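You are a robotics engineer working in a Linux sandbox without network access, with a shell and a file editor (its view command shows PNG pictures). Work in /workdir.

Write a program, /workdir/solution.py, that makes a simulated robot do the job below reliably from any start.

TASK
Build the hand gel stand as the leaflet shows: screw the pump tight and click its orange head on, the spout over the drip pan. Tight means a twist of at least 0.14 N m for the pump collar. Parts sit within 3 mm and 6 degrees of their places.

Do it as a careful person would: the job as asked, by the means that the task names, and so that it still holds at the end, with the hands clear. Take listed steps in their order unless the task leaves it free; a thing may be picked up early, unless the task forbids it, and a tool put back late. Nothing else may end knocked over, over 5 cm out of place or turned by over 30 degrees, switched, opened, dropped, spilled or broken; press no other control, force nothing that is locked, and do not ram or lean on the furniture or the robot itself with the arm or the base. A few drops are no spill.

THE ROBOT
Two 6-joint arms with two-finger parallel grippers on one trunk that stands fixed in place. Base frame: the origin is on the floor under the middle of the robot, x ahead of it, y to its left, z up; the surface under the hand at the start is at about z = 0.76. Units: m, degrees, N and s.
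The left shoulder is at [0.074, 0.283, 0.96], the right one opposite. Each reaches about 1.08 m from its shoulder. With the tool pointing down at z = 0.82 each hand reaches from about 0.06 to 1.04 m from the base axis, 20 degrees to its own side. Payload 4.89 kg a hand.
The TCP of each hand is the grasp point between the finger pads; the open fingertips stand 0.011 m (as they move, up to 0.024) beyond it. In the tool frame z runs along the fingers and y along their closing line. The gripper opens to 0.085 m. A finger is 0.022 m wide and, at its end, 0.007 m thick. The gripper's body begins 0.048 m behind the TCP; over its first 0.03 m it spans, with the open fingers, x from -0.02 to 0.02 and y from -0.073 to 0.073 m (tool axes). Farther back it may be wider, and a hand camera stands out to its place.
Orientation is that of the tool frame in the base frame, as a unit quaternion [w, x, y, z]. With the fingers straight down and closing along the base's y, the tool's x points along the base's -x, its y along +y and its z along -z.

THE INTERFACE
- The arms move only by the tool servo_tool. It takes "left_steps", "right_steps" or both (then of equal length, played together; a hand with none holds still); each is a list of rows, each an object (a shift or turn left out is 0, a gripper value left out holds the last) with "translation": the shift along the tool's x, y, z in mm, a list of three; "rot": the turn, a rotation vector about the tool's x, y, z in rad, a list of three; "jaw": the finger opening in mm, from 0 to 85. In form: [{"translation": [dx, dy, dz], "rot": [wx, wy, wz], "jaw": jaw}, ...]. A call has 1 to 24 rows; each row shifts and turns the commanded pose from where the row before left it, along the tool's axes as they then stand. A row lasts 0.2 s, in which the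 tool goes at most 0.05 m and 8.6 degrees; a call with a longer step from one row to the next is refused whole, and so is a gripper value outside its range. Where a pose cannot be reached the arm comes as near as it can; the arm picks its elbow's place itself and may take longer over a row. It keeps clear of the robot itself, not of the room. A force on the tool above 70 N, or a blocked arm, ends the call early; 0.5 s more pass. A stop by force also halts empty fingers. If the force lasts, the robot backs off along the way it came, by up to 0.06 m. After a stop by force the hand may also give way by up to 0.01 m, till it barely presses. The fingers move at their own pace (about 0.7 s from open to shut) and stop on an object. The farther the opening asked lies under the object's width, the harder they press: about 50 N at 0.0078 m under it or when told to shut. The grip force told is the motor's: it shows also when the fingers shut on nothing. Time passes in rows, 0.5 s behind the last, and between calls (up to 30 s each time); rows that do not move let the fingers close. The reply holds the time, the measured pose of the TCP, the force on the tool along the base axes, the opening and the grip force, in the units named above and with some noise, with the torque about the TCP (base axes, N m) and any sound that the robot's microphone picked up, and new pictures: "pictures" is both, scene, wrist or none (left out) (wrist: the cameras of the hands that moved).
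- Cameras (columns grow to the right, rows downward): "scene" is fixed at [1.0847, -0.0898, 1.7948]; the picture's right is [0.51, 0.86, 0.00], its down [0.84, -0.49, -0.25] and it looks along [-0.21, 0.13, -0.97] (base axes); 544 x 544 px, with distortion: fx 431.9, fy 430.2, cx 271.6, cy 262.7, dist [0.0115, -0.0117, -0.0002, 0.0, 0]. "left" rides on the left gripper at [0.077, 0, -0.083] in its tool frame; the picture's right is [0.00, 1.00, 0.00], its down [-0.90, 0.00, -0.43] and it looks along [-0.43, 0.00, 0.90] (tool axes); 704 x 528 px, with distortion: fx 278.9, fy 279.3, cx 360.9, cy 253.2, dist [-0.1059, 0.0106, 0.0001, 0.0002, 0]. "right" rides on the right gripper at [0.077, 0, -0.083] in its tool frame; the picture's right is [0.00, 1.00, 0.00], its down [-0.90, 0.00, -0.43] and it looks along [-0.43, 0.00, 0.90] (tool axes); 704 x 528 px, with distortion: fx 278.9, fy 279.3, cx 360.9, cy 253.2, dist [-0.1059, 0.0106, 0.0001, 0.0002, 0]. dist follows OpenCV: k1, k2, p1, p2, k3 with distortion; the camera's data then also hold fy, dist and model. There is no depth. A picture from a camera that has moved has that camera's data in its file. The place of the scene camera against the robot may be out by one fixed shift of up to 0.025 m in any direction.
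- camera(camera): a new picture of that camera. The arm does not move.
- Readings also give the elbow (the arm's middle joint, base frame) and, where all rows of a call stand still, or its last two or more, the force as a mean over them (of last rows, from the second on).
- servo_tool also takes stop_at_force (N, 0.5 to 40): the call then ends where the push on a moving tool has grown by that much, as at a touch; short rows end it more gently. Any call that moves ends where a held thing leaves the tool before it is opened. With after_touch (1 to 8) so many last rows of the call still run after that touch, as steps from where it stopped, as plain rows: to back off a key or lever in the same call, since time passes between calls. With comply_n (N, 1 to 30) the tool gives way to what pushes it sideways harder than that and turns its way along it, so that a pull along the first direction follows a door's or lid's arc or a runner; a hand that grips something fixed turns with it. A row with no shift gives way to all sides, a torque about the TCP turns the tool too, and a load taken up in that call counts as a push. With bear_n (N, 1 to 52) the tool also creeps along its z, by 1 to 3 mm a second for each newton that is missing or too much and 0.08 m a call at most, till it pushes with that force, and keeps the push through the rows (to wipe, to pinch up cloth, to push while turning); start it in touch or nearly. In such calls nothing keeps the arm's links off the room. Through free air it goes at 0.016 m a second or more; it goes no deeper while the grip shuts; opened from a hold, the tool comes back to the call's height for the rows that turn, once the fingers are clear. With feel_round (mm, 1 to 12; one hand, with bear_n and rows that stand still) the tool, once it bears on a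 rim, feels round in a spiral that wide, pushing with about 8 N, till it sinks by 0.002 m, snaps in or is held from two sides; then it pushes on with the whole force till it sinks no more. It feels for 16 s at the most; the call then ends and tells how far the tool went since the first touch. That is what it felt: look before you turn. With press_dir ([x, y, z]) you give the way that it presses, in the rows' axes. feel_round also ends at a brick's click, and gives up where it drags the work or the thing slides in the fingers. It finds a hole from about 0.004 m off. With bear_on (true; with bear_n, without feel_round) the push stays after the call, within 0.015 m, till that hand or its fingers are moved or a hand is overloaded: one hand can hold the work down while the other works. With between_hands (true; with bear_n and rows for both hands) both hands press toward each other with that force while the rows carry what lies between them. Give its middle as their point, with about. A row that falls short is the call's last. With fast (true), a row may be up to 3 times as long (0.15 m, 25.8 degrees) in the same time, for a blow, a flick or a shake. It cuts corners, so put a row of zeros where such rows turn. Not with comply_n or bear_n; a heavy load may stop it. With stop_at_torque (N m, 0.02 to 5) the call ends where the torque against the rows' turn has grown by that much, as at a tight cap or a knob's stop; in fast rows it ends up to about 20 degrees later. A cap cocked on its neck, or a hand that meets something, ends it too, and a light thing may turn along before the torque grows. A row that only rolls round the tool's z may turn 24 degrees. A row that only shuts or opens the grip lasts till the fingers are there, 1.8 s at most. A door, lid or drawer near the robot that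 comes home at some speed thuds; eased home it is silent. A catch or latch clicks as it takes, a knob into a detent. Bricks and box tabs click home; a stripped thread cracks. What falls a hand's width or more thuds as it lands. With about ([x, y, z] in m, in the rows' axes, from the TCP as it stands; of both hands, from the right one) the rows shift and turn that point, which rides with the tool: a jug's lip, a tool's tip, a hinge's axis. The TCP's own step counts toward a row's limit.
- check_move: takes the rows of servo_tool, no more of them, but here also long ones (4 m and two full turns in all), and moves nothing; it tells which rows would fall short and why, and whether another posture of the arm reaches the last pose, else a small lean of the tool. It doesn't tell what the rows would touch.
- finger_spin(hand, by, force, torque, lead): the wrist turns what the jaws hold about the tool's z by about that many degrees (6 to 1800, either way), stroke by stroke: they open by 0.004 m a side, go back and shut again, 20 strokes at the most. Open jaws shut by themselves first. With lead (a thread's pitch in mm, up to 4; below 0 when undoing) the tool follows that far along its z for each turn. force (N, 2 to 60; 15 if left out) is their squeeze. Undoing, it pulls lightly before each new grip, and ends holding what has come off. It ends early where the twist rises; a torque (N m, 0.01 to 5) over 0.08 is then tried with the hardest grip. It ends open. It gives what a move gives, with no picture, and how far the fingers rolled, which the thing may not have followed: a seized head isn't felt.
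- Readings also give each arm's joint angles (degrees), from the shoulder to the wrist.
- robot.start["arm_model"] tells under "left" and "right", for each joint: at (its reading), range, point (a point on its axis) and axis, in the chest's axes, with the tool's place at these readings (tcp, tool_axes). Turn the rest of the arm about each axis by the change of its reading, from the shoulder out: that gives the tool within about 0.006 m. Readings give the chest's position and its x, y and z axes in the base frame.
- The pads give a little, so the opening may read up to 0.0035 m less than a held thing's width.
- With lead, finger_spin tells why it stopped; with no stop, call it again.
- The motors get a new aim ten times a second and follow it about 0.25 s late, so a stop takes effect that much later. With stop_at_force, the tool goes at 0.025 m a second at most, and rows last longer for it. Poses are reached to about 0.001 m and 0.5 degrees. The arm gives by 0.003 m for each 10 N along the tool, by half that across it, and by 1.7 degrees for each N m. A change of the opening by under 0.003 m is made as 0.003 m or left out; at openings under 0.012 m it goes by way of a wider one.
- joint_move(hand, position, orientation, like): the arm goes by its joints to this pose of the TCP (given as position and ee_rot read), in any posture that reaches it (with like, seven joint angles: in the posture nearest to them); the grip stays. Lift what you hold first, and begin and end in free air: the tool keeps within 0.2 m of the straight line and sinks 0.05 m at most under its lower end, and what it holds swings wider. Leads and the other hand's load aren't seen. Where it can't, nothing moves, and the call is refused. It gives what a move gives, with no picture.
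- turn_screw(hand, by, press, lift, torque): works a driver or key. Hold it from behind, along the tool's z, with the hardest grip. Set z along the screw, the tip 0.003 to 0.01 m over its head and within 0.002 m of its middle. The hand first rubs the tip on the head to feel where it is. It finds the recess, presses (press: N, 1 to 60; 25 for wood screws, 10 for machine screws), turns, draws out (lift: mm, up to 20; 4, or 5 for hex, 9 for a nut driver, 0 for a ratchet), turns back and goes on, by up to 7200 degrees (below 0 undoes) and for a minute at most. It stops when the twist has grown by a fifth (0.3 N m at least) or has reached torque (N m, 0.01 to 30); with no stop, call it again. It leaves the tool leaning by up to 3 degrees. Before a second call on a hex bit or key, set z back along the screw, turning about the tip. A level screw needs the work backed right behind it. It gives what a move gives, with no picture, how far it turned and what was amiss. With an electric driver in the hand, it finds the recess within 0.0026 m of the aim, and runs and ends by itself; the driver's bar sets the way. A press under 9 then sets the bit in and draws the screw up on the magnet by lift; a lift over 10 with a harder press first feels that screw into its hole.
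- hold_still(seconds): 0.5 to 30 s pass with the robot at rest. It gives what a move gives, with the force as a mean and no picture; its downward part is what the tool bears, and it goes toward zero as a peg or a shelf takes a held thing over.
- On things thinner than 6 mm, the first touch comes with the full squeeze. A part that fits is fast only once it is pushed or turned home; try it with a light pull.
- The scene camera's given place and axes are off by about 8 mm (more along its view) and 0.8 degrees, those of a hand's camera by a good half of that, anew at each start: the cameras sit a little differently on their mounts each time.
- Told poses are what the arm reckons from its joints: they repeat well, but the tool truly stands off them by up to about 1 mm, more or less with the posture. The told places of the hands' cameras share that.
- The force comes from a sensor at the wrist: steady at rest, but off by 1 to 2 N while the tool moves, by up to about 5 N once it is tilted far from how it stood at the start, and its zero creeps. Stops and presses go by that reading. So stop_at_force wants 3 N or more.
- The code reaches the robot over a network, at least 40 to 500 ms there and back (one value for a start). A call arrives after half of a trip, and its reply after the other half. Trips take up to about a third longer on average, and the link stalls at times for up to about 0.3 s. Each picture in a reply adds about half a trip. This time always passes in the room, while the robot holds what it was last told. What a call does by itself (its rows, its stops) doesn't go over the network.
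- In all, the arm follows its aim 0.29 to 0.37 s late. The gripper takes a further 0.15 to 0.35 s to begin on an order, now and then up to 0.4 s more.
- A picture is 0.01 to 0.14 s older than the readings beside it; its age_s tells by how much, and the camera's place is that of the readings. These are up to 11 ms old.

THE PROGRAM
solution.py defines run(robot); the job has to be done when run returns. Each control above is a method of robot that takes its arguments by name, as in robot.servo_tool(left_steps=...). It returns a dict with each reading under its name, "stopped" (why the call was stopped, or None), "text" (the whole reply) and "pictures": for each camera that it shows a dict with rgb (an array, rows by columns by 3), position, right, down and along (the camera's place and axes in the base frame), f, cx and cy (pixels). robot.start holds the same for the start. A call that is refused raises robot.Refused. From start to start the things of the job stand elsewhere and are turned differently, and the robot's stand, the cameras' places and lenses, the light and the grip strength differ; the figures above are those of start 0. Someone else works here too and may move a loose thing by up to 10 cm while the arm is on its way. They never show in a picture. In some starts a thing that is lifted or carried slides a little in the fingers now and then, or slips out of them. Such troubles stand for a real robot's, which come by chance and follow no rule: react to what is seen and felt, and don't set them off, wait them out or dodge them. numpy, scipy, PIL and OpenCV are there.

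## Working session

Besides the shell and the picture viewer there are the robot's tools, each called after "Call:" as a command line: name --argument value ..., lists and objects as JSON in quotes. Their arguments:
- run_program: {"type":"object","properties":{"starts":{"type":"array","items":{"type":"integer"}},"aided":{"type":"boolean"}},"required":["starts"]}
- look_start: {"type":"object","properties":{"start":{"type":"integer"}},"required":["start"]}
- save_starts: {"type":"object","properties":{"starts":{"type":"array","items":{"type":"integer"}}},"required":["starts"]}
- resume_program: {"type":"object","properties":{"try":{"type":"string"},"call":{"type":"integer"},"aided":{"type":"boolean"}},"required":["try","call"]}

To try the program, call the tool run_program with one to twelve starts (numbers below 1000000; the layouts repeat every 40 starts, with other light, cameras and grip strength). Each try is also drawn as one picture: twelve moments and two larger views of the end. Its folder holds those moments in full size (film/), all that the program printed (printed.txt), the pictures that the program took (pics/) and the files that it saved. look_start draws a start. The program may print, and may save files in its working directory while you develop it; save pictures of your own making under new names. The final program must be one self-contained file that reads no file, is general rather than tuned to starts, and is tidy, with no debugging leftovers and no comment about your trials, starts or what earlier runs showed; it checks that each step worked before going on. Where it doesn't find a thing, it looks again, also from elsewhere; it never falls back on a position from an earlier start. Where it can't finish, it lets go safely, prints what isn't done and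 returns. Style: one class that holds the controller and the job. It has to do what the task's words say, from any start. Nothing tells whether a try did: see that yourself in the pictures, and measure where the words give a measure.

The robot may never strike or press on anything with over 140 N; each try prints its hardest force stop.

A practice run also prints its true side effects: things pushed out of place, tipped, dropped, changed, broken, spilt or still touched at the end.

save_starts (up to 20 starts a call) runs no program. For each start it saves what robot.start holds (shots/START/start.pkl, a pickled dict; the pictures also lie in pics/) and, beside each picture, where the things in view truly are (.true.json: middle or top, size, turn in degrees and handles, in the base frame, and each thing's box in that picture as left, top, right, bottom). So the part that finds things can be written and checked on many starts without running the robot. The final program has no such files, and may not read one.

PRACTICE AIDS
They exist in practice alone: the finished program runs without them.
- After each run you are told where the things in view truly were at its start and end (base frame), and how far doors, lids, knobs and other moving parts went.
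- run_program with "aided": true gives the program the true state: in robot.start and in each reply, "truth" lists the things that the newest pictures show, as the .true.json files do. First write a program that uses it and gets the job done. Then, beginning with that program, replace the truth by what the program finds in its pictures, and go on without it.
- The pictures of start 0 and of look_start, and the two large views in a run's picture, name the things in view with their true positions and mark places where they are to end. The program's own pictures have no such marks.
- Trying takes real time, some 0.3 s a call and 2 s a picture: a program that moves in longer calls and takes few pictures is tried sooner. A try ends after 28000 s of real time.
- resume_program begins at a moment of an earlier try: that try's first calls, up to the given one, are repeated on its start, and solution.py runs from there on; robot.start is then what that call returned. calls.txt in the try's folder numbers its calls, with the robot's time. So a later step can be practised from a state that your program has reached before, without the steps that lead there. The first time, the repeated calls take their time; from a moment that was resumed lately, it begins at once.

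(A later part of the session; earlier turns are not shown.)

```bash
cd /workdir && cat src/d_find.py
```

```text
def soft(value, width):
    return 0.5 + 0.5 * np.tanh(value / width)


def colour_shares(image, reference):
    """How navy, orange, white and green each pixel is, judged against the green of the board.
    Returns that green too; the reference stands in for it where the picture shows little of the board."""
    light = np.log(cv2.GaussianBlur(image, (0, 0), 0.8) + 6)
    red, blue = light[..., 0] - light[..., 1], light[..., 2] - light[..., 1]
    board = (red < -0.08) & (blue < 0) & (red + blue < -0.22) & (light[..., 1] > 3.8)
    if board.mean() > 0.02:
        reference = np.median(light[board], axis=0)
    light = light - reference.astype(np.float32)
    red, blue, bright = light[..., 0] - light[..., 1], light[..., 2] - light[..., 1], light.mean(2)
    glow = light[..., 0] + red + blue  # an orange part is brighter and less yellow than the wood around it
    nearby = cv2.medianBlur(np.clip(128 + 50 * glow[::4, ::4], 128, 255).astype(np.uint8), 27)
    glow = glow - (cv2.resize(nearby.astype(np.float32), glow.shape[::-1]) - 128) / 50
    cool = soft(blue - 0.5 * red - 0.24, 0.07)
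    navy = cool * soft(blue + 0.6 * red - 0.3, 0.06)
    orange = soft(red - 0.43, 0.06) * soft(glow - 0.22, 0.12)
    white = soft(red + blue - 0.16, 0.07) * soft(0.22 - abs(red - blue), 0.07) * soft(bright + 0.45, 0.2)
    green = soft(0.14 - np.hypot(red, blue), 0.04) * soft(bright + 1.1, 0.2)
    return np.dstack([navy, orange, white, green, np.minimum(white + cool - navy, 1)]), reference


def colour_room(views, low, high, step, obstacles):
    """For each cell of a box, how surely the views show each colour there."""
    counts = np.ceil((np.array(high) - low) / step / 4).astype(int)
    cells, coarse = (np.moveaxis(np.indices(counts * k), 0, -1).astype(np.float32) for k in (4, 1))
    cells, coarse = low + step * cells, (low + step * (4 * coarse + 1.5)).reshape(-1, 3)
    total, weight = np.zeros(cells.shape[:3] + (5,), np.float32), np.full(cells.shape[:3], 0.3, np.float32)
    for view in views:
        near = in_sight(view, coarse, obstacles) * np.minimum(350 / norm(coarse - view.told[:3, 3], axis=1), 1.4) ** 2
        near = np.kron(near.reshape(counts), np.ones((4, 4, 4))).astype(np.float32)
        seen = near > 0
        total[seen] += near[seen, None] * sample(view.colours, project(view, apply(inv(eye_of(view)), cells[seen])))
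        weight += near
    return SimpleNamespace(low=np.array(low), step=step, shares=(total / weight[..., None]) ** 2)


def make_probes(colour, inner, outer):
    """Points where a colour should be and points where it should not, with weights that add up to 1 and -1."""
    groups = [np.random.default_rng(0).permutation(points)[:150] for points in (inner, outer)]
    weights = [np.full(len(points), sign / len(points)) for points, sign in zip(groups, (1, -1))]
    return SimpleNamespace(colour=colour, points=np.concatenate(groups), weights=np.concatenate(weights))


def probes_of(shape, up):
    """Probes in a shape's skin and beside it, as it is seen from above."""
    mine = (shape.skin_colour == shape.tint) | (shape.tint == LABEL)
    outer = shape.skin + 7 * shape.normal
    beside = ~np.any([hidden(shape, 1e5 * up, outer - 200 * up + aside) for aside in 3 * np.r_[np.eye(3), -np.eye(3)]], 0)
    return make_probes(shape.tint, (shape.skin - shape.normal)[mine], outer[beside])


def colour_fit(room, probes, poses):
    """How well the probes, at each of the poses, fit the colours in the room."""
    cells = np.moveaxis((apply(poses, probes.points) - room.low) / room.step, -1, 0)
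    return map_coordinates(room.shares[..., probes.colour], cells, order=1, mode='nearest') @ probes.weights


def search_colours(room, probes, turns, spots, count):
    """The poses, of the turns at the spots, in which the probes best fit the colours in the room; best first."""
    points = apply(turns, probes.points)
    reach = norm(points, axis=2).max()
    pad = int(reach / room.step) + 3
    padded = np.pad(room.shares[..., probes.colour], pad, 'edge')
    strides = np.array(padded.strides) // padded.itemsize
    first = (np.round((spots - room.low) / room.step).astype(int) + pad) @ strides
    offsets = np.round(points / room.step).astype(int) @ strides
    scores = np.array([padded.ravel()[first[:, None] + offset] @ probes.weights for offset in offsets])
    found = []
    for _ in range(count):
        k, at = np.unravel_index(scores.argmax(), scores.shape)
        found.append(pose(spots[at]) @ turns[k])
        alike = norm(points - points[k], axis=2).mean(1) < reach / 4
        scores[np.ix_(alike, norm(spots - spots[at], axis=1) < reach / 3)] = -1
    return found


def ground(things, points):
    """The height of the table, or of the board, foot or scale on it, under the points."""
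    height = np.full(points.shape[:-1], TABLE)
    for name, frame in (('board', 'board'), ('foot', 'foot'), ('beside', 'board')):
        centre, half = SHAPES[name].centre[0], SHAPES[name].half[0]
        over = (abs(apply(inv(things[frame]), points) - centre)[..., :2] < half[:2]).all(-1)
        height = np.where(over, np.maximum(height, things[frame][2, 3] + centre[2] + half[2]), height)
    return height


def resting(shape, up, yaws):
    """Turns of a shape that lies on the origin's level with this direction up, its middle over the origin."""
    T = align(up, Z)
    T = pose(-apply(T, shape.middle) * (1, 1, 0) - apply(T, shape.edge)[:, 2].min() * Z) @ T
    return turn(Z, np.asarray(yaws, float)) @ T


def nestle(room, probes, shape, T, things):
    """Shifts, turns and tilts a shape on the ground till it lies low and fits the colours best."""
    random = np.random.default_rng(0)
    rim = random.permutation(shape.edge)[:120]
    for size in (1, 1, 0.8, 0.6, 0.5, 0.4, 0.3):
        steps = random.normal(0, size, (70, 6)) * (3, 3, 0, 8, 8, 8) * (random.random((70, 6)) < 0.6)
        middle = pose(apply(T, shape.middle))
        tries = middle @ twist(np.r_[np.zeros((1, 6)), steps]) @ inv(middle) @ T
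        points = apply(tries, rim)
        tries[:, 2, 3] += (ground(things, points) - points[..., 2]).max(1)
        scores = colour_fit(room, probes, tries)
        best = np.argmax(scores - 0.5 * apply(tries, shape.middle)[:, 2] / shape.radius)
        T = tries[best]
    return SimpleNamespace(pose=T, probes=probes, colour=scores[best])


def same_place(name, A, B, within):
    """Whether two poses of a part are nearly the same, its symmetries aside."""
    corners = lattice(*np.c_[SHAPES[name].low, SHAPES[name].high])
    return norm(apply(A @ PARTS[name].same, corners) - apply(B, corners), axis=2).mean(1).min() < within


def clearest(views, shape, T, obstacles, count):
    """The views that show most of a thing."""
    points = apply(T, shape.balls[:, :3])
    worth = [in_sight(view, points, obstacles).sum() / norm(view.told[:3, 3] - points[0]) for view in views]
    return [views[k] for k in np.argsort(worth)[::-1][:count]]


def fit_part(shape, T, views, obstacles, rough):
    """Fits a part to the pictures: a rough pose first by the outline of its colour."""
    if rough:
        found = guess(shape, T, (5, 5, 4, 10, 10, 10))
        fit_edges([found], views, obstacles, (10, 6, 4), by_colour=True)
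        T = found.pose
    found = guess(shape, T, (3, 3, 3, 5, 5, 5))
    fit_edges([found], views, obstacles, (3, 2, 2))
    return found


def evidence(found):
    """How much edge a fit explains beyond chance.  Undersides are plain and fit easily, so they count less."""
    return found.seen * (found.match - 0.45) * (0.5 if found.pose[2, 2] < -0.5 else 1)


def polish(shape, T, views, obstacles):
    """Fits a part from several starts near a pose, also turned over, and keeps the fit that explains most edges."""
    random, middle = np.random.default_rng(0), pose(shape.middle)
    level = align(np.where(abs(T[2, :3]) == abs(T[2, :3]).max(), T[2, :3], 0), T[2, :3])
    flips = middle @ np.r_[twist(np.c_[np.zeros((4, 3)), 180 * np.eye(4, 3, -1)]), [level]] @ inv(middle)
    fits = [fit_part(shape, T @ flip, views, obstacles, rough) for flip in flips for rough in (False, True)]
    for size in (1, 0.7, 0.5):
        best = max(fits, key=evidence)
        nudges = middle @ twist(random.normal(0, size, (2, 6)) * (2, 2, 2, 4, 4, 4)) @ inv(middle)
        fits += [fit_part(shape, best.pose @ nudge, views, obstacles, False) for nudge in nudges]
    return max(fits, key=evidence)


def find_part(name, room, views, things):
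    """The best fit of a part in the room, or None."""
    shape, rough = SHAPES[name], []
    obstacles = [(SHAPES[other], T) for other, T in things.items()]
    shares = cv2.dilate(room.shares[..., shape.tint].max(2), np.ones((5, 5)))
    spots = np.argwhere(shares[::2, ::2] > 0.3) * 2 * room.step + room.low[:2]
    spots = np.c_[spots, ground(things, np.pad(spots, ((0, 0), (0, 1))))]
    spots = spots[clearance(np.c_[spots + 8 * Z, 0 * spots[:, 0]], obstacles + [(SHAPES['beside'], things['board'])]) > 2]
    spots = np.r_[spots, spots[spots[:, 2] == TABLE] + BOARD * Z]  # a part may jut out over the board's edge
    if not len(spots):
        return None
    for up in PARTS[name].rests:
        probes = probes_of(shape, up)
        rough += [nestle(room, probes, shape, T, things)
                  for T in search_colours(room, probes, resting(shape, up, range(0, 360, 12)), spots, 6)]
    fits, tried = [], []
    for start in sorted(rough, key=lambda start: -start.colour):
        near = [T for T in tried if norm(apply(T, shape.middle) - apply(start.pose, shape.middle)) < shape.radius]
        if len(tried) < 9 and len(near) < 3 and not any(same_place(name, start.pose, T, 6) for T in near):
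            tried.append(start.pose)
            found = fit_part(shape, start.pose, clearest(views, shape, start.pose, obstacles, 5), obstacles, True)
            fits.append((found.match + 0.5 * colour_fit(room, start.probes, found.pose), found.pose))
    T = max(fits, key=lambda pair: pair[0])[1]
    return polish(shape, T, clearest(views, shape, T, obstacles, 5), obstacles)


def find_parts(names, views, things, corners):
    """Finds parts on the stretch of table between the corners, the plainest first."""
    things, found = dict(things), {}
    room = colour_room(views, np.r_[corners.min(0)[:2], TABLE + 1], np.r_[corners.max(0)[:2], TABLE + 135], 3,
                       [(SHAPES[name], T) for name, T in things.items()])
    cells = room.low + room.step * np.moveaxis(np.indices(room.shares.shape[:3], np.float32), 0, -1)
    for wanted in (0.72, 0.62, 0.55):
        for name in [name for name in names if name not in found]:
            best = find_part(name, room, views, things)
            if best and best.match > wanted:
                found[name], things[name] = best, best.pose
                near = norm(cells - apply(best.pose, best.shape.middle), axis=3) < best.shape.radius + 10
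                room.shares[near] *= (distance(best.shape, apply(inv(best.pose), cells[near])) > 7)[:, None]
    return found


def find_board(views):
    """The poses of the board and the foot on it, with how well they match the pictures; measures the cameras too."""
    room = colour_room(views, (250, -700, TABLE + BOARD), (1300, 700, TABLE + BOARD + 1), 5, [])
    green = cv2.morphologyEx((room.shares[:, :, 0, GREEN] > 0.25).astype(np.uint8), cv2.MORPH_OPEN, np.ones((4, 4)))
    patches = cv2.findContours(green, cv2.RETR_EXTERNAL, cv2.CHAIN_APPROX_SIMPLE)[0]
    if not patches:
        return None
    largest = max(cv2.contourArea(patch) for patch in patches)
    (y, x), (wide, high), angle = cv2.minAreaRect(np.concatenate([p for p in patches if cv2.contourArea(p) > largest / 8]))
    tries = []
    for flip in (0, 180):
        T = pose((room.low[0] + 5 * x, room.low[1] + 5 * y, TABLE)) @ turn(Z, flip - angle + 90 * (high > wide))
        guesses = [guess(SHAPES['board'], T, (10, 10, 0.2, 0.05, 0.05, 2)),
                   guess(SHAPES['foot'], T @ pose((-50, 0, BOARD)), (8, 8, 0.2, 0.05, 0.05, 3))]
        for view in views:
            view.mount[:] = 0
        fit_edges(guesses, views, [], (12, 8, 5, 3, 2, 2), calibrate=True)
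        tries.append((guesses, [view.mount.copy() for view in views]))
    guesses, mounts = max(tries, key=lambda tried: sum(g.match for g in tried[0]))
    for view, mount in zip(views, mounts):
        view.mount[:] = mount
    return guesses


def find_leaflet(views, board):
    """The leaflet leans back behind the board; its lower half shows best against the table."""
    spots = apply(board, lattice(np.arange(-360, -150, 6), np.arange(-280, 281, 6), 0))
    room = colour_room(views, spots.min(0) - (150, 270, 0), spots.max(0) + (150, 270, 150), 6, [])
    heights = np.arange(8, 150, 12)
    rim = np.r_[lattice(0, (-222, -235, 222, 235), heights), lattice((12, 24), np.arange(-200, 201, 16), -6)]
    sheet = np.r_[lattice(0, (-198, -185, 185, 198), heights), lattice(0, np.arange(-180, 181, 20), (10, 25, 90))]
    turns = pose(rotation=board[:3, :3]) @ turn(Z, np.arange(-15, 16, 3.0)) @ turn(Y, -27)
    T = search_colours(room, make_probes(WHITE, sheet, rim), turns, spots, 1)[0]
    found = guess(SHAPES['leaflet'], T, (8, 8, 0.5, 0.2, 0.2, 2), pose(T[:3, 3]))
    fit_edges([found], views, [], (8, 6, 4, 3))
    return found
```

```bash
cd /workdir && cat dev/lab.py dev/x1.py dev/draw.py dev/lib.py dev/build.sh tmp/t14.py tmp/t3.py tmp/plan_all.sh tmp/t17.py
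```

```text
import pickle,time,os,sys
np.set_printoptions(precision=2,suppress=True,linewidth=200)
class Counter:
    def __init__(s,r): s.r=r; s.n=0; s.start=r.start; s.Refused=r.Refused; s.truth={}
    def __getattr__(s,k):
        def f(**kw):
            out=getattr(s.r,k)(**kw); s.n+=1
            for t in out.get('truth') or []: s.truth[t['name']]=t
            return out
        return f
class Lab(GelStand):
    def __init__(s,robot):
        robot=Counter(robot)
        if os.path.exists('/workdir/dev/resume.txt') and robot.start['clock']>0:
            d=pickle.load(open(open('/workdir/dev/resume.txt').read().strip(),'rb'))
            robot.n=d.pop('n'); s.__dict__.update(d); s.robot=robot; s.grasps={n:make_grasps(n) for n in PARTS}; s.resumed=True
            if 'aim' not in d: s.aim={h:s.tool(h) for h in SIDES}
        else:
            super().__init__(robot); s.resumed=False
        for t in robot.start.get('truth') or []: robot.truth[t['name']]=t
        s.ims=[]
    def mark(s,tag):
        d={k:v for k,v in s.__dict__.items() if k not in('robot','grasps','ims')}; d['n']=s.robot.n
        pickle.dump(d,open(f'state_{tag}.pkl','wb')); print('MARK',tag,'call',s.robot.n,'t',s.state['clock'])
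    def err(s,name,T):
        t=s.robot.truth.get(NAMES[name])
        return None if not t else (apply(T,SHAPES[name].middle)-1000*np.array(t['centre'])).round(1)
    def show(s,view,items,label,obst=()):
        s.ims.append(overlay(view,items,obst,label=label,size=360,focus=items[:1]))
    def flush(s,n='dbg'):
        for k in range(0,len(s.ims),20): sheet(s.ims[k:k+20],5,f'{n}{k//20}.png')
    def rel(s,side,ref): return untwist(inv(pose(ref[:3,3]))@s.tool(side)@inv(pose(rotation=ref[:3,:3])))
    def log(s,side,ref,tag=''):
        print(f'  {tag} d',s.rel(side,ref),'F',s.force(side),'M',s.state[side+'_ft_torque'],'gap',round(s.gap(side),1),s.state[side+'_finger_force'],(s.state['stopped'] or '')[:60],s.state.get('sound') or s.state.get('sounds') or '')
    def cheat(s):
        s.things={n:rough_pose(n,s.robot.truth[NAMES[n]]) for n in NAMES if NAMES[n] in s.robot.truth}
    def locate(s,side,name):
        views=s.inspect(side,name,2); e=s.err(name,s.things[name])
        if e is not None and norm(e)>5: print('CHEAT',e); s.things[name]=pose(-e)@s.things[name]
        g=guess(SHAPES[name],s.things[name],(5,5,3,6,6,6))
        fit_edges([g],views,s.scenery(name),(8,5,3,2,2)); s.things[name]=g.pose
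        print('locate',name,round(g.match,2),int(g.seen),s.err(name,g.pose),'tilt',angle_between(g.pose[:3,2],Z).round(2),'z',g.pose[2,3].round(2))
        return views
    def pick(s,name,squeeze=2.5):
        leg=s.plan(name); side=leg.side; s.use(side); views=s.locate(side,name); leg=s.plan(name)
        if leg.side!=side: side=leg.side; s.use(side)
        print('leg',name,side,leg.final,leg.width,untwist(leg.grasp))
        s.set_jaw(side,opening_for(leg.width)); s.travel(side,leg.start@leg.grasp@pose(-STAND_OFF*Z))
        v=s.look(side); g=guess(SHAPES[name],leg.start,(2,2,2,2,2,2)); fit_edges([g],views+[v],s.scenery(name),(3,2,2))
        tool=g.pose@leg.grasp
        s.line(side,tool@pose(-12*Z)); s.settle(side); s.line(side,tool,step=3,stop_at_force=6); s.log(side,tool,'at')
        
        G=inv(s.tool(side))@g.pose
        s.set_jaw(side,leg.width-squeeze);
        s.held=SimpleNamespace(side=side,name=name,pose=G); del s.things[name]
        s.line(side,pose(LIFT*Z)@s.aim[side],step=10); s.log(side,pose(LIFT*Z)@tool,'lifted')
        s.leg=leg; s.in_hand(leg)
        return leg
    def in_hand(s,leg,tag='hand'):
        side=leg.side; v=s.look(side); tool=s.tool(side)
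        g=guess(SHAPES[leg.name],tool@s.held.pose,(.5,.5,.5,1,3,1),tool); fit_edges([g],[v],s.scenery(leg.name),(6,4,3,2,2))
        G=inv(tool)@g.pose; print(' ',tag,round(g.match,2),int(g.seen),'vs nominal',untwist(G@leg.grasp),'vs last',untwist(G@inv(s.held.pose))); s.held.pose=G
        s.show(v,[(g.shape,g.pose)],leg.name+' '+tag)
        return v
    def refit(s,side,mate,spot,tool,count=2):
        views=[]
        tools=pose(lattice((-50,0,50),(-50,0,50),(15,45)))@tool
        for _ in range(count):
            goal=s.best_view(side,mate,tools,views,np.array(spot,float)); s.travel(side,goal); views.append(s.look(side))
        g=guess(SHAPES[mate],s.things[mate],(2,2,.3,2,2,2) if mate!='foot' else (2,2,.2,.05,.05,1),s.things[mate]); fit_edges([g],views,s.scenery(mate),(6,4,3,2,2))
        print('  mate',mate,round(g.match,2),int(g.seen),'moved',untwist(inv(s.things[mate])@g.pose),'vs seat',untwist(inv(s.seat(mate))@g.pose) if mate!='foot' else ''); s.things[mate]=g.pose
        for v in views: s.show(v,[(g.shape,g.pose)],'mate '+mate,s.scenery(mate))
    def let_go(s,leg):
        side=leg.side; T=s.tool(side)@s.held.pose
        s.set_jaw(side,opening_for(leg.width)); s.things[leg.name]=T; s.held=None
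        s.line(side,s.aim[side]@pose(-STAND_OFF*Z),step=12)
    def check(s,side,name):
        T=s.things[name]; same=T@PARTS[name].same; s.things[name]=same[np.argmin([sum(apart(x,s.seat(name))) for x in same])]
        views=s.locate(side,name); print('  CHECK',name,untwist(inv(s.seat(name))@s.things[name])); s.show(views[0],[(SHAPES[name],s.things[name])],'check '+name,s.scenery(name))
MATES={'pan':('foot',(118,0,24)),'grid':('pan',(0,0,20)),'post':('foot',(0,0,24)),'cradle':('post',(0,0,190)),'sleeve':('post',(0,0,190)),'bottle':('cradle',(56,0,30)),'ring':('post',(0,0,190)),'pump':('bottle',(0,0,110)),'head':('pump',(0,0,40)),'sign':('post',(0,0,190))}
def approach(J,leg):
    name,side=leg.name,leg.side; mate,spot=MATES[name]; rise=PARTS[name].rise
    twin=inv(J.seat(name))@leg.goal
    J.refit(side,mate,spot,pose((rise+10)*Z)@leg.goal@inv(J.held.pose)); J.in_hand(leg,'again')
    seat=J.seat(name) if mate=='foot' else J.things[mate]@inv(PARTS[mate].seat)@PARTS[name].seat
    tool=seat@twin@inv(J.held.pose); at=lambda h:pose(h*seat[:3,2])@tool
    J.travel(side,at(rise+20)); J.line(side,at(rise+4),step=5); J.settle(side); J.log(side,at(rise),'above')
    return at,rise
def aimed(J):
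    leg=J.leg; name=leg.name; mate=MATES[name][0]; twin=inv(J.seat(name))@leg.goal
    seat=J.seat(name) if mate=='foot' else J.things[mate]@inv(PARTS[mate].seat)@PARTS[name].seat
    tool=seat@twin@inv(J.held.pose)
    return (lambda h:pose(h*seat[:3,2])@tool),PARTS[name].rise
def side_view(J,side,point,az,far=200,el=20):
    a=-np.array([np.cos(np.radians(el))*np.cos(np.radians(az)),np.cos(np.radians(el))*np.sin(np.radians(az)),np.sin(np.radians(el))])
    for sg in(1,-1):
        d=unit(sg*Z-a*(sg*Z@a)); C=pose(np.array(point)-far*a,np.c_[np.cross(d,a),d,a])@turn(X,-12)@inv(CAMERA)
        r=room_for(side,C[None],J.load(side),J.obstacles(side)); print('side view',r,joints(side,C))
        if r.min()>10: J.travel(side,C); return
def snap(J,side,point,label,r=45):
    v=J.look(side); s=SimpleNamespace(edge=lattice((-r,r),(-r,r),(-r,r))*0.7)
    J.ims.append(overlay(v,[],focus=[(s,pose(point))],label=label,size=360,margin=0))
def _travel(s,side,goal,jaw=None):
    q0=s.angles(side)
    try: GelStand.travel(s,side,goal,jaw)
    except RuntimeError as e:
        print('TRAVEL FAIL',e,'from',q0,'want',joints(side,goal),'got',s.angles(side),'goal',goal[:3,3],'off',untwist(inv(goal)@s.tool(side)),'|',s.state['text'][-330:].replace('\n',' | ')); raise
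Lab.travel=_travel
def pack(v):
    d=dict(vars(v)); d['image']=v.image.astype('u1'); d['colours']=None; d['balls']=v.balls.astype('f4'); return d
def run(robot):
    J=Lab(robot); t0=time.process_time()
    for side in SIDES: J.line(side,pose(60*Z)@J.aim[side])
    for side in SIDES: J.park(side)
    views=[]
    for side,s in SIDES.items():
        J.use(side)
        for goal in (pose((640,-130*s,1190))@DOWN, pose((700,-260*s,1170))@turn(Z,90*s)@DOWN):
            J.travel(side,goal); views.append(J.look(side))
    b,f=find_board(views); l=find_leaflet(views,b.pose); B=b.pose
    J.things.update(board=B,foot=f.pose,leaflet=l.pose); J.unseen=970
    try:
        views=J.scan(apply(B,lattice(np.arange(-240,241,40),np.arange(-420,461,44),20)),6,330,views)
    finally:
        t=J.robot.truth
        pickle.dump(dict(views=[pack(v) for v in views],truth=t),open('survey.pkl','wb'))
        print('board',round(b.match,2),round(f.match,2),J.err('foot',f.pose),'leaflet',round(l.match,2),untwist(inv(true_leaflet(t[NAMES['leaflet']]))@l.pose) if NAMES['leaflet'] in t else None)
        print('cpu',time.process_time()-t0,'calls',J.robot.n,len(J.robot.truth),'clock',J.state['clock'])

NAMES={'foot':'gel stand foot','pan':'drip pan','grid':'drip grid','post':'square post','cradle':'bottle cradle','sleeve':'spacer sleeve','bottle':'empty refill bottle','ring':'neck ring','pump':'pump collar','head':'pump head','sign':'hand gel sign','board':'green parts board','leaflet':'gel stand leaflet'}
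def overlay(view,items,obstacles=(),size=400,focus=None,label='',margin=25,up=4):
    """items: list of (shape,T). Returns BGR crop with the model edges."""
    U=[project(view,apply(inv(eye_of(view))@T,outline(view,s,T,list(obstacles))[0])) for s,T in items]
    A=np.concatenate([project(view,apply(inv(eye_of(view))@T,s.edge)) for s,T in (focus or items)])
    H,W=view.image.shape[:2]
    lo=np.clip(A.min(0),0,(W,H))-margin; hi=np.clip(A.max(0),0,(W,H))+margin; c=(lo+hi)/2; r=max((hi-lo).max()/2,30); k=size/(2*r)
    M=np.array([[k,0,size/2-k*c[0]],[0,k,size/2-k*c[1]]])
    im=cv2.warpAffine(view.image[...,::-1].clip(0,255).astype('u1'),M,(size,size),flags=cv2.INTER_CUBIC)
    for u,col in zip(U,itertools.cycle([(0,0,255),(0,255,255),(255,0,255),(255,255,0)])):
        for p in u@M[:,:2].T+M[:,2]: cv2.circle(im,(int(p[0]*16),int(p[1]*16)),10,col,-1,cv2.LINE_AA,4)
    cv2.putText(im,label,(3,13),cv2.FONT_HERSHEY_SIMPLEX,0.42,(0,0,0),3);cv2.putText(im,label,(3,13),cv2.FONT_HERSHEY_SIMPLEX,0.42,(255,255,255),1)
    return im
def sheet(ims,c=4,out='/workdir/tmp/m.png'):
    h=max(i.shape[0] for i in ims);w=max(i.shape[1] for i in ims); M=np.zeros(((len(ims)+c-1)//c*h,c*w,3),'u1')
    for k,i in enumerate(ims): M[k//c*h:k//c*h+i.shape[0],k%c*w:k%c*w+i.shape[1]]=i
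    cv2.imwrite(out,M)
def true_pose(name,t):
    """Only right for upright things."""
    T=turn(Z,t['yaw']-90.); s=SHAPES[name]; mid=s.middle.copy()
    if name=='foot': mid[2]=12
    T[:3,3]=1000*np.array(t['centre'])-T[:3,:3]@mid
    if name=='board': T[2,3]=760
    return T
def true_leaflet(t):
    # frame: origin at the middle of the sheet's lower edge, z up the sheet, x out of its face
    T=pose(np.r_[1000*np.array(t['centre'][:2]),760])@turn(Z,t['yaw']-90.)
    return T@pose((96.5,0,0))@turn(Y,-27.)
def rough_pose(name,t):
    if name=='leaflet': return true_leaflet(t)
    T=true_pose(name,t)
    if t['tilt']>45:
        T=turn(Z,t['yaw']-90.)@turn(Y if name=='sign' else X,float(t['tilt'])); T[:3,3]=1000*np.array(t['centre'])-T[:3,:3]@SHAPES[name].middle
    return T
import glob,pickle,sys,time,json
sys.path[:0]=['/workdir/dev','/workdir/tmp']
_S=''.join(open(_f).read() for _f in sorted(glob.glob('/workdir/src/[a-z]_*.py'))+['/workdir/dev/draw.py']); open('/workdir/tmp/all.py','w').write(_S)
exec(compile(_S,'/workdir/tmp/all.py','exec'))
np.set_printoptions(precision=2,suppress=True,linewidth=160)
def load(path):
    d=pickle.load(open(path,'rb')); V=[SimpleNamespace(**v) for v in d['views'] if v['camera']!='scene']; M={c:np.zeros(6) for c in SIDES}; ref={c:np.log([115,145,118.]) for c in SIDES}
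    for v in V:
        v.image=v.image.astype('f4'); v.mount=M[v.camera]; v.balls=v.balls.astype(float); v.colours,ref[v.camera]=colour_shares(v.image,ref[v.camera])
    return V,d['truth']
def paint(c): return np.clip(c[...,:4]@np.array([[255,60,0],[0,120,255],[255,255,255],[0,70,0]]),0,255).astype('u1')
#!/bin/bash
# build.sh [extra files...]: solution.py from src, dev files appended
cd /workdir; cat src/[a-z]_*.py "$@" > solution.py
exec(open('/workdir/dev/lib.py').read())
import sys,os
ORDER=('cradle','sign','bottle','grid','ring','pan','pump','sleeve','head')
ims=[]
for path in sys.argv[1:]:
    t0=time.time(); V,t=load(path+'/survey.pkl')
    b,f=find_board(V[:4]); l=find_leaflet(V[:4],b.pose); fit_edges([b,f],V,[(l.shape,l.pose)],(4,3,2,2),calibrate=True)
    B=b.pose; p=guess(SHAPES['post'],B@pose((-95,-150,11)),(1,1,.3,1,1,3)); fit_edges([p],V,[(g.shape,g.pose) for g in (b,f,l)],(4,3,2,2))
    things=dict(board=B,foot=f.pose,leaflet=l.pose,post=p.pose)
    F=find_parts(ORDER,V,things,apply(B,lattice((-290,270),(-450,490),0)))
    line='%s %2.0fs post%.2f'%(path.split('start')[1],time.time()-t0,p.match)
    for n in ORDER:
        tr=t.get(NAMES[n]); g=F.get(n)
        if g is None: line+=f' {n}:MISSING'; continue
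        e=norm(apply(g.pose,g.shape.middle)-1000*np.array(tr['centre'])) if tr else -1; tilt=angle_between(g.pose[:3,2],Z)
        if n in('cradle','sleeve'): tilt=min(tilt,180-tilt)
        bad=tr is None or e>3 or abs(tilt-tr['tilt'])>4
        line+=' %s%.2f'%(n[:2],g.match)+('[!%.0fmm t%.0f/%s]'%(e,tilt,tr and tr['tilt']) if bad else '')
        if bad or g.match<.66:
            for v in clearest(V,g.shape,g.pose,[],3): ims.append(overlay(v,[(g.shape,g.pose)],size=300,label=path.split('start')[1]+' '+n))
    print(line,flush=True); pickle.dump({**things,**{n:g.pose for n,g in F.items()}},open(path+'/found.pkl','wb'))
if ims: sheet(ims[:36],6,os.environ.get('OUT','tmp/m.png'))
exec(open('/workdir/dev/lib.py').read())
import sys
class R: pass
r=R(); r.start=pickle.load(open('shots/0/start.pkl','rb'))
J=GelStand(r); J.unseen=None
def setup(path):
    J.things=pickle.load(open(path+'/found.pkl','rb')); J.state=dict(r.start)
    for side,s in SIDES.items():
        J.state[side+'_position']=[.4,-.56*s,1.2]
if __name__=='__main__':
  for path in sys.argv[1:]:
    setup(path); line=path.split('start')[1]+':'; t0=time.time()
    for name in PARTS:
        line+=' '+name[:2]
        try:
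            for k in range(4):
                leg=J.plan(name); J.things[name]=leg.goal
                line+='%s%s%d'%('>' if k else '',leg.side[0].upper(),leg.cost)
                if leg.final: break
        except RuntimeError as e: line+='FAIL'
        J.things[name]=J.seat(name)
    print(line,'%.0fs'%(time.time()-t0),flush=True)
export OMP_NUM_THREADS=1 OPENBLAS_NUM_THREADS=1
(python tmp/t3.py runs/028_start26 runs/029_* runs/030_start{1,2,4,5} > tmp/o1.txt 2>&1 &  python tmp/t3.py runs/030_start{6,7,10,11,12,13,14,15} > tmp/o2.txt 2>&1; wait); cat tmp/o1.txt tmp/o2.txt
exec(open('/workdir/tmp/t3.py').read().split("if __name__")[0])
path,name,tag=sys.argv[1:4]; setup(path)
for n in PARTS:
    if n==name: break
    J.things[n]=J.seat(n)
G=J.grasps[name]; T,rise=(J.things[name],0) if tag=='start' else (J.seat(name),PARTS[name].rise)
tools=((T@PARTS[name].same)[:,None]@G.tool).reshape(-1,4,4); W=np.tile(G.width,len(PARTS[name].same))
ok=(tools[:,2,2]<0.05)&(abs(tools[:,2,1])<.8); print(path[-8:],name,tag,T[:3,3],'axisY',T[:3,1],len(G.tool),ok.sum())
who={id(s):n for n,s in SHAPES.items()}; rows=[]
for side in SIDES:
    ob=J.obstacles(side,name); checks=[(0,0,0),(0,0,1),(0,50,1)]+[(u,0,0) for u in np.arange(max(rise+20,LIFT),5,-22)]
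    reach=np.array([~np.isnan(joints(side,pose(u*Z)@tools@pose(-b*Z))[:,0]) for u,b,w in checks])&ok
    print(' ',side,'reach',reach.sum(1),reach.all(0).sum())
    for k in np.flatnonzero(reach.all(0)):
        worst=(99,)
        for u,b,w in checks:
            P=pose(u*Z)@tools[k]@pose(-b*Z); hb=hand_balls(opening_for(W[k]) if w else W[k]); B=np.r_[carry(P,hb),forward(side,joints(side,P))[1]]; need=np.where(np.arange(len(B))<FINGER_BALLS,1.8,4)
            g=clearance(B,ob)-need
            if g.min()<worst[0]:
                j=g.argmin(); o=[who[id(s)] for s,x in ob if clearance(B[[j]],[(s,x)],floor=0)[0]-need[j]<g.min()+.01]
                worst=(round(g.min(),1),side,W[k],'tilt',angle_between(tools[k,:3,2],-Z).round(),'at',(inv(T)@tools[k])[:3,3].round(),(int(u),b,w),o or 'table',hb[j].round() if j<len(hb) else f'arm{j-len(hb)}')
        rows.append(worst)
for r_ in sorted(rows,key=lambda r:-r[0])[:int(sys.argv[4]) if len(sys.argv)>4 else 5]: print('   ',*r_)
```

```bash
cd /workdir && export OMP_NUM_THREADS=1 OPENBLAS_NUM_THREADS=1; dev/build.sh dev/draw.py dev/lab.py dev/x1.py; ls dev/resume.txt; (OUT=tmp/m1.png python tmp/t14.py runs/031_start{16,17,18,19,20,21} > tmp/o1.txt 2>&1 & OUT=tmp/m2.png python tmp/t14.py runs/031_start{22,23,24,25,27,28} > tmp/o2.txt 2>&1; wait); cat tmp/o1.txt tmp/o2.txt
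```

```text
16 30s post0.81 cr0.87 si0.86 bo0.82 gr0.81 ri0.87 pa0.80 pu0.87 sl0.90 he0.77
17 31s post0.78 cr0.88 si0.83 bo0.83 gr0.82 ri0.84 pa0.74 pu0.87 sl0.84 he0.77
18 32s post0.80 cr0.88 si0.78 bo0.80 gr0.83 ri0.88 pa0.84 pu0.82 sl0.91 he0.82
19 34s post0.82 cr0.89 si0.86 bo0.80 gr0.85 ri0.87 pa0.86 pu0.86 sl0.90 he0.82
20 35s post0.81 cr0.91 si0.82 bo0.71 gr0.77 ri0.91 pa0.81 pu0.87 sl0.91 he0.78
21 32s post0.79 cr0.88 si0.79 bo0.81 gr0.78 ri0.88 pa0.84 pu0.77 sl0.92 he0.78
22 31s post0.77 cr0.90 si0.80 bo0.77 gr0.79 ri0.91 pa0.74 pu0.82 sl0.85 he0.76
23 31s post0.77 cr0.88 si0.84 bo0.81 gr0.83 ri0.88 pa0.86 pu0.86 sl0.92 he0.77
24 32s post0.79 cr0.90 si0.84 bo0.77 gr0.81 ri0.86 pa0.93 pu0.82 sl0.95 he0.86
25 32s post0.82 cr0.87 si0.75 bo0.82 gr0.77 ri0.83 pa0.86 pu0.83 sl0.83 he0.78
27 37s post0.50 cr0.81 si0.83 bo0.72 gr0.72[!5mm t6/7] ri0.83 pa0.71[!4mm t0/0] pu0.65[!4mm t90/90] sl0.67[!3mm t1/0] he0.78
28 30s post0.78 cr0.86 si0.79 bo0.75 gr0.80 ri0.85 pa0.75 pu0.78 sl0.81 he0.76ls: cannot access 'dev/resume.txt': No such file or directory
```

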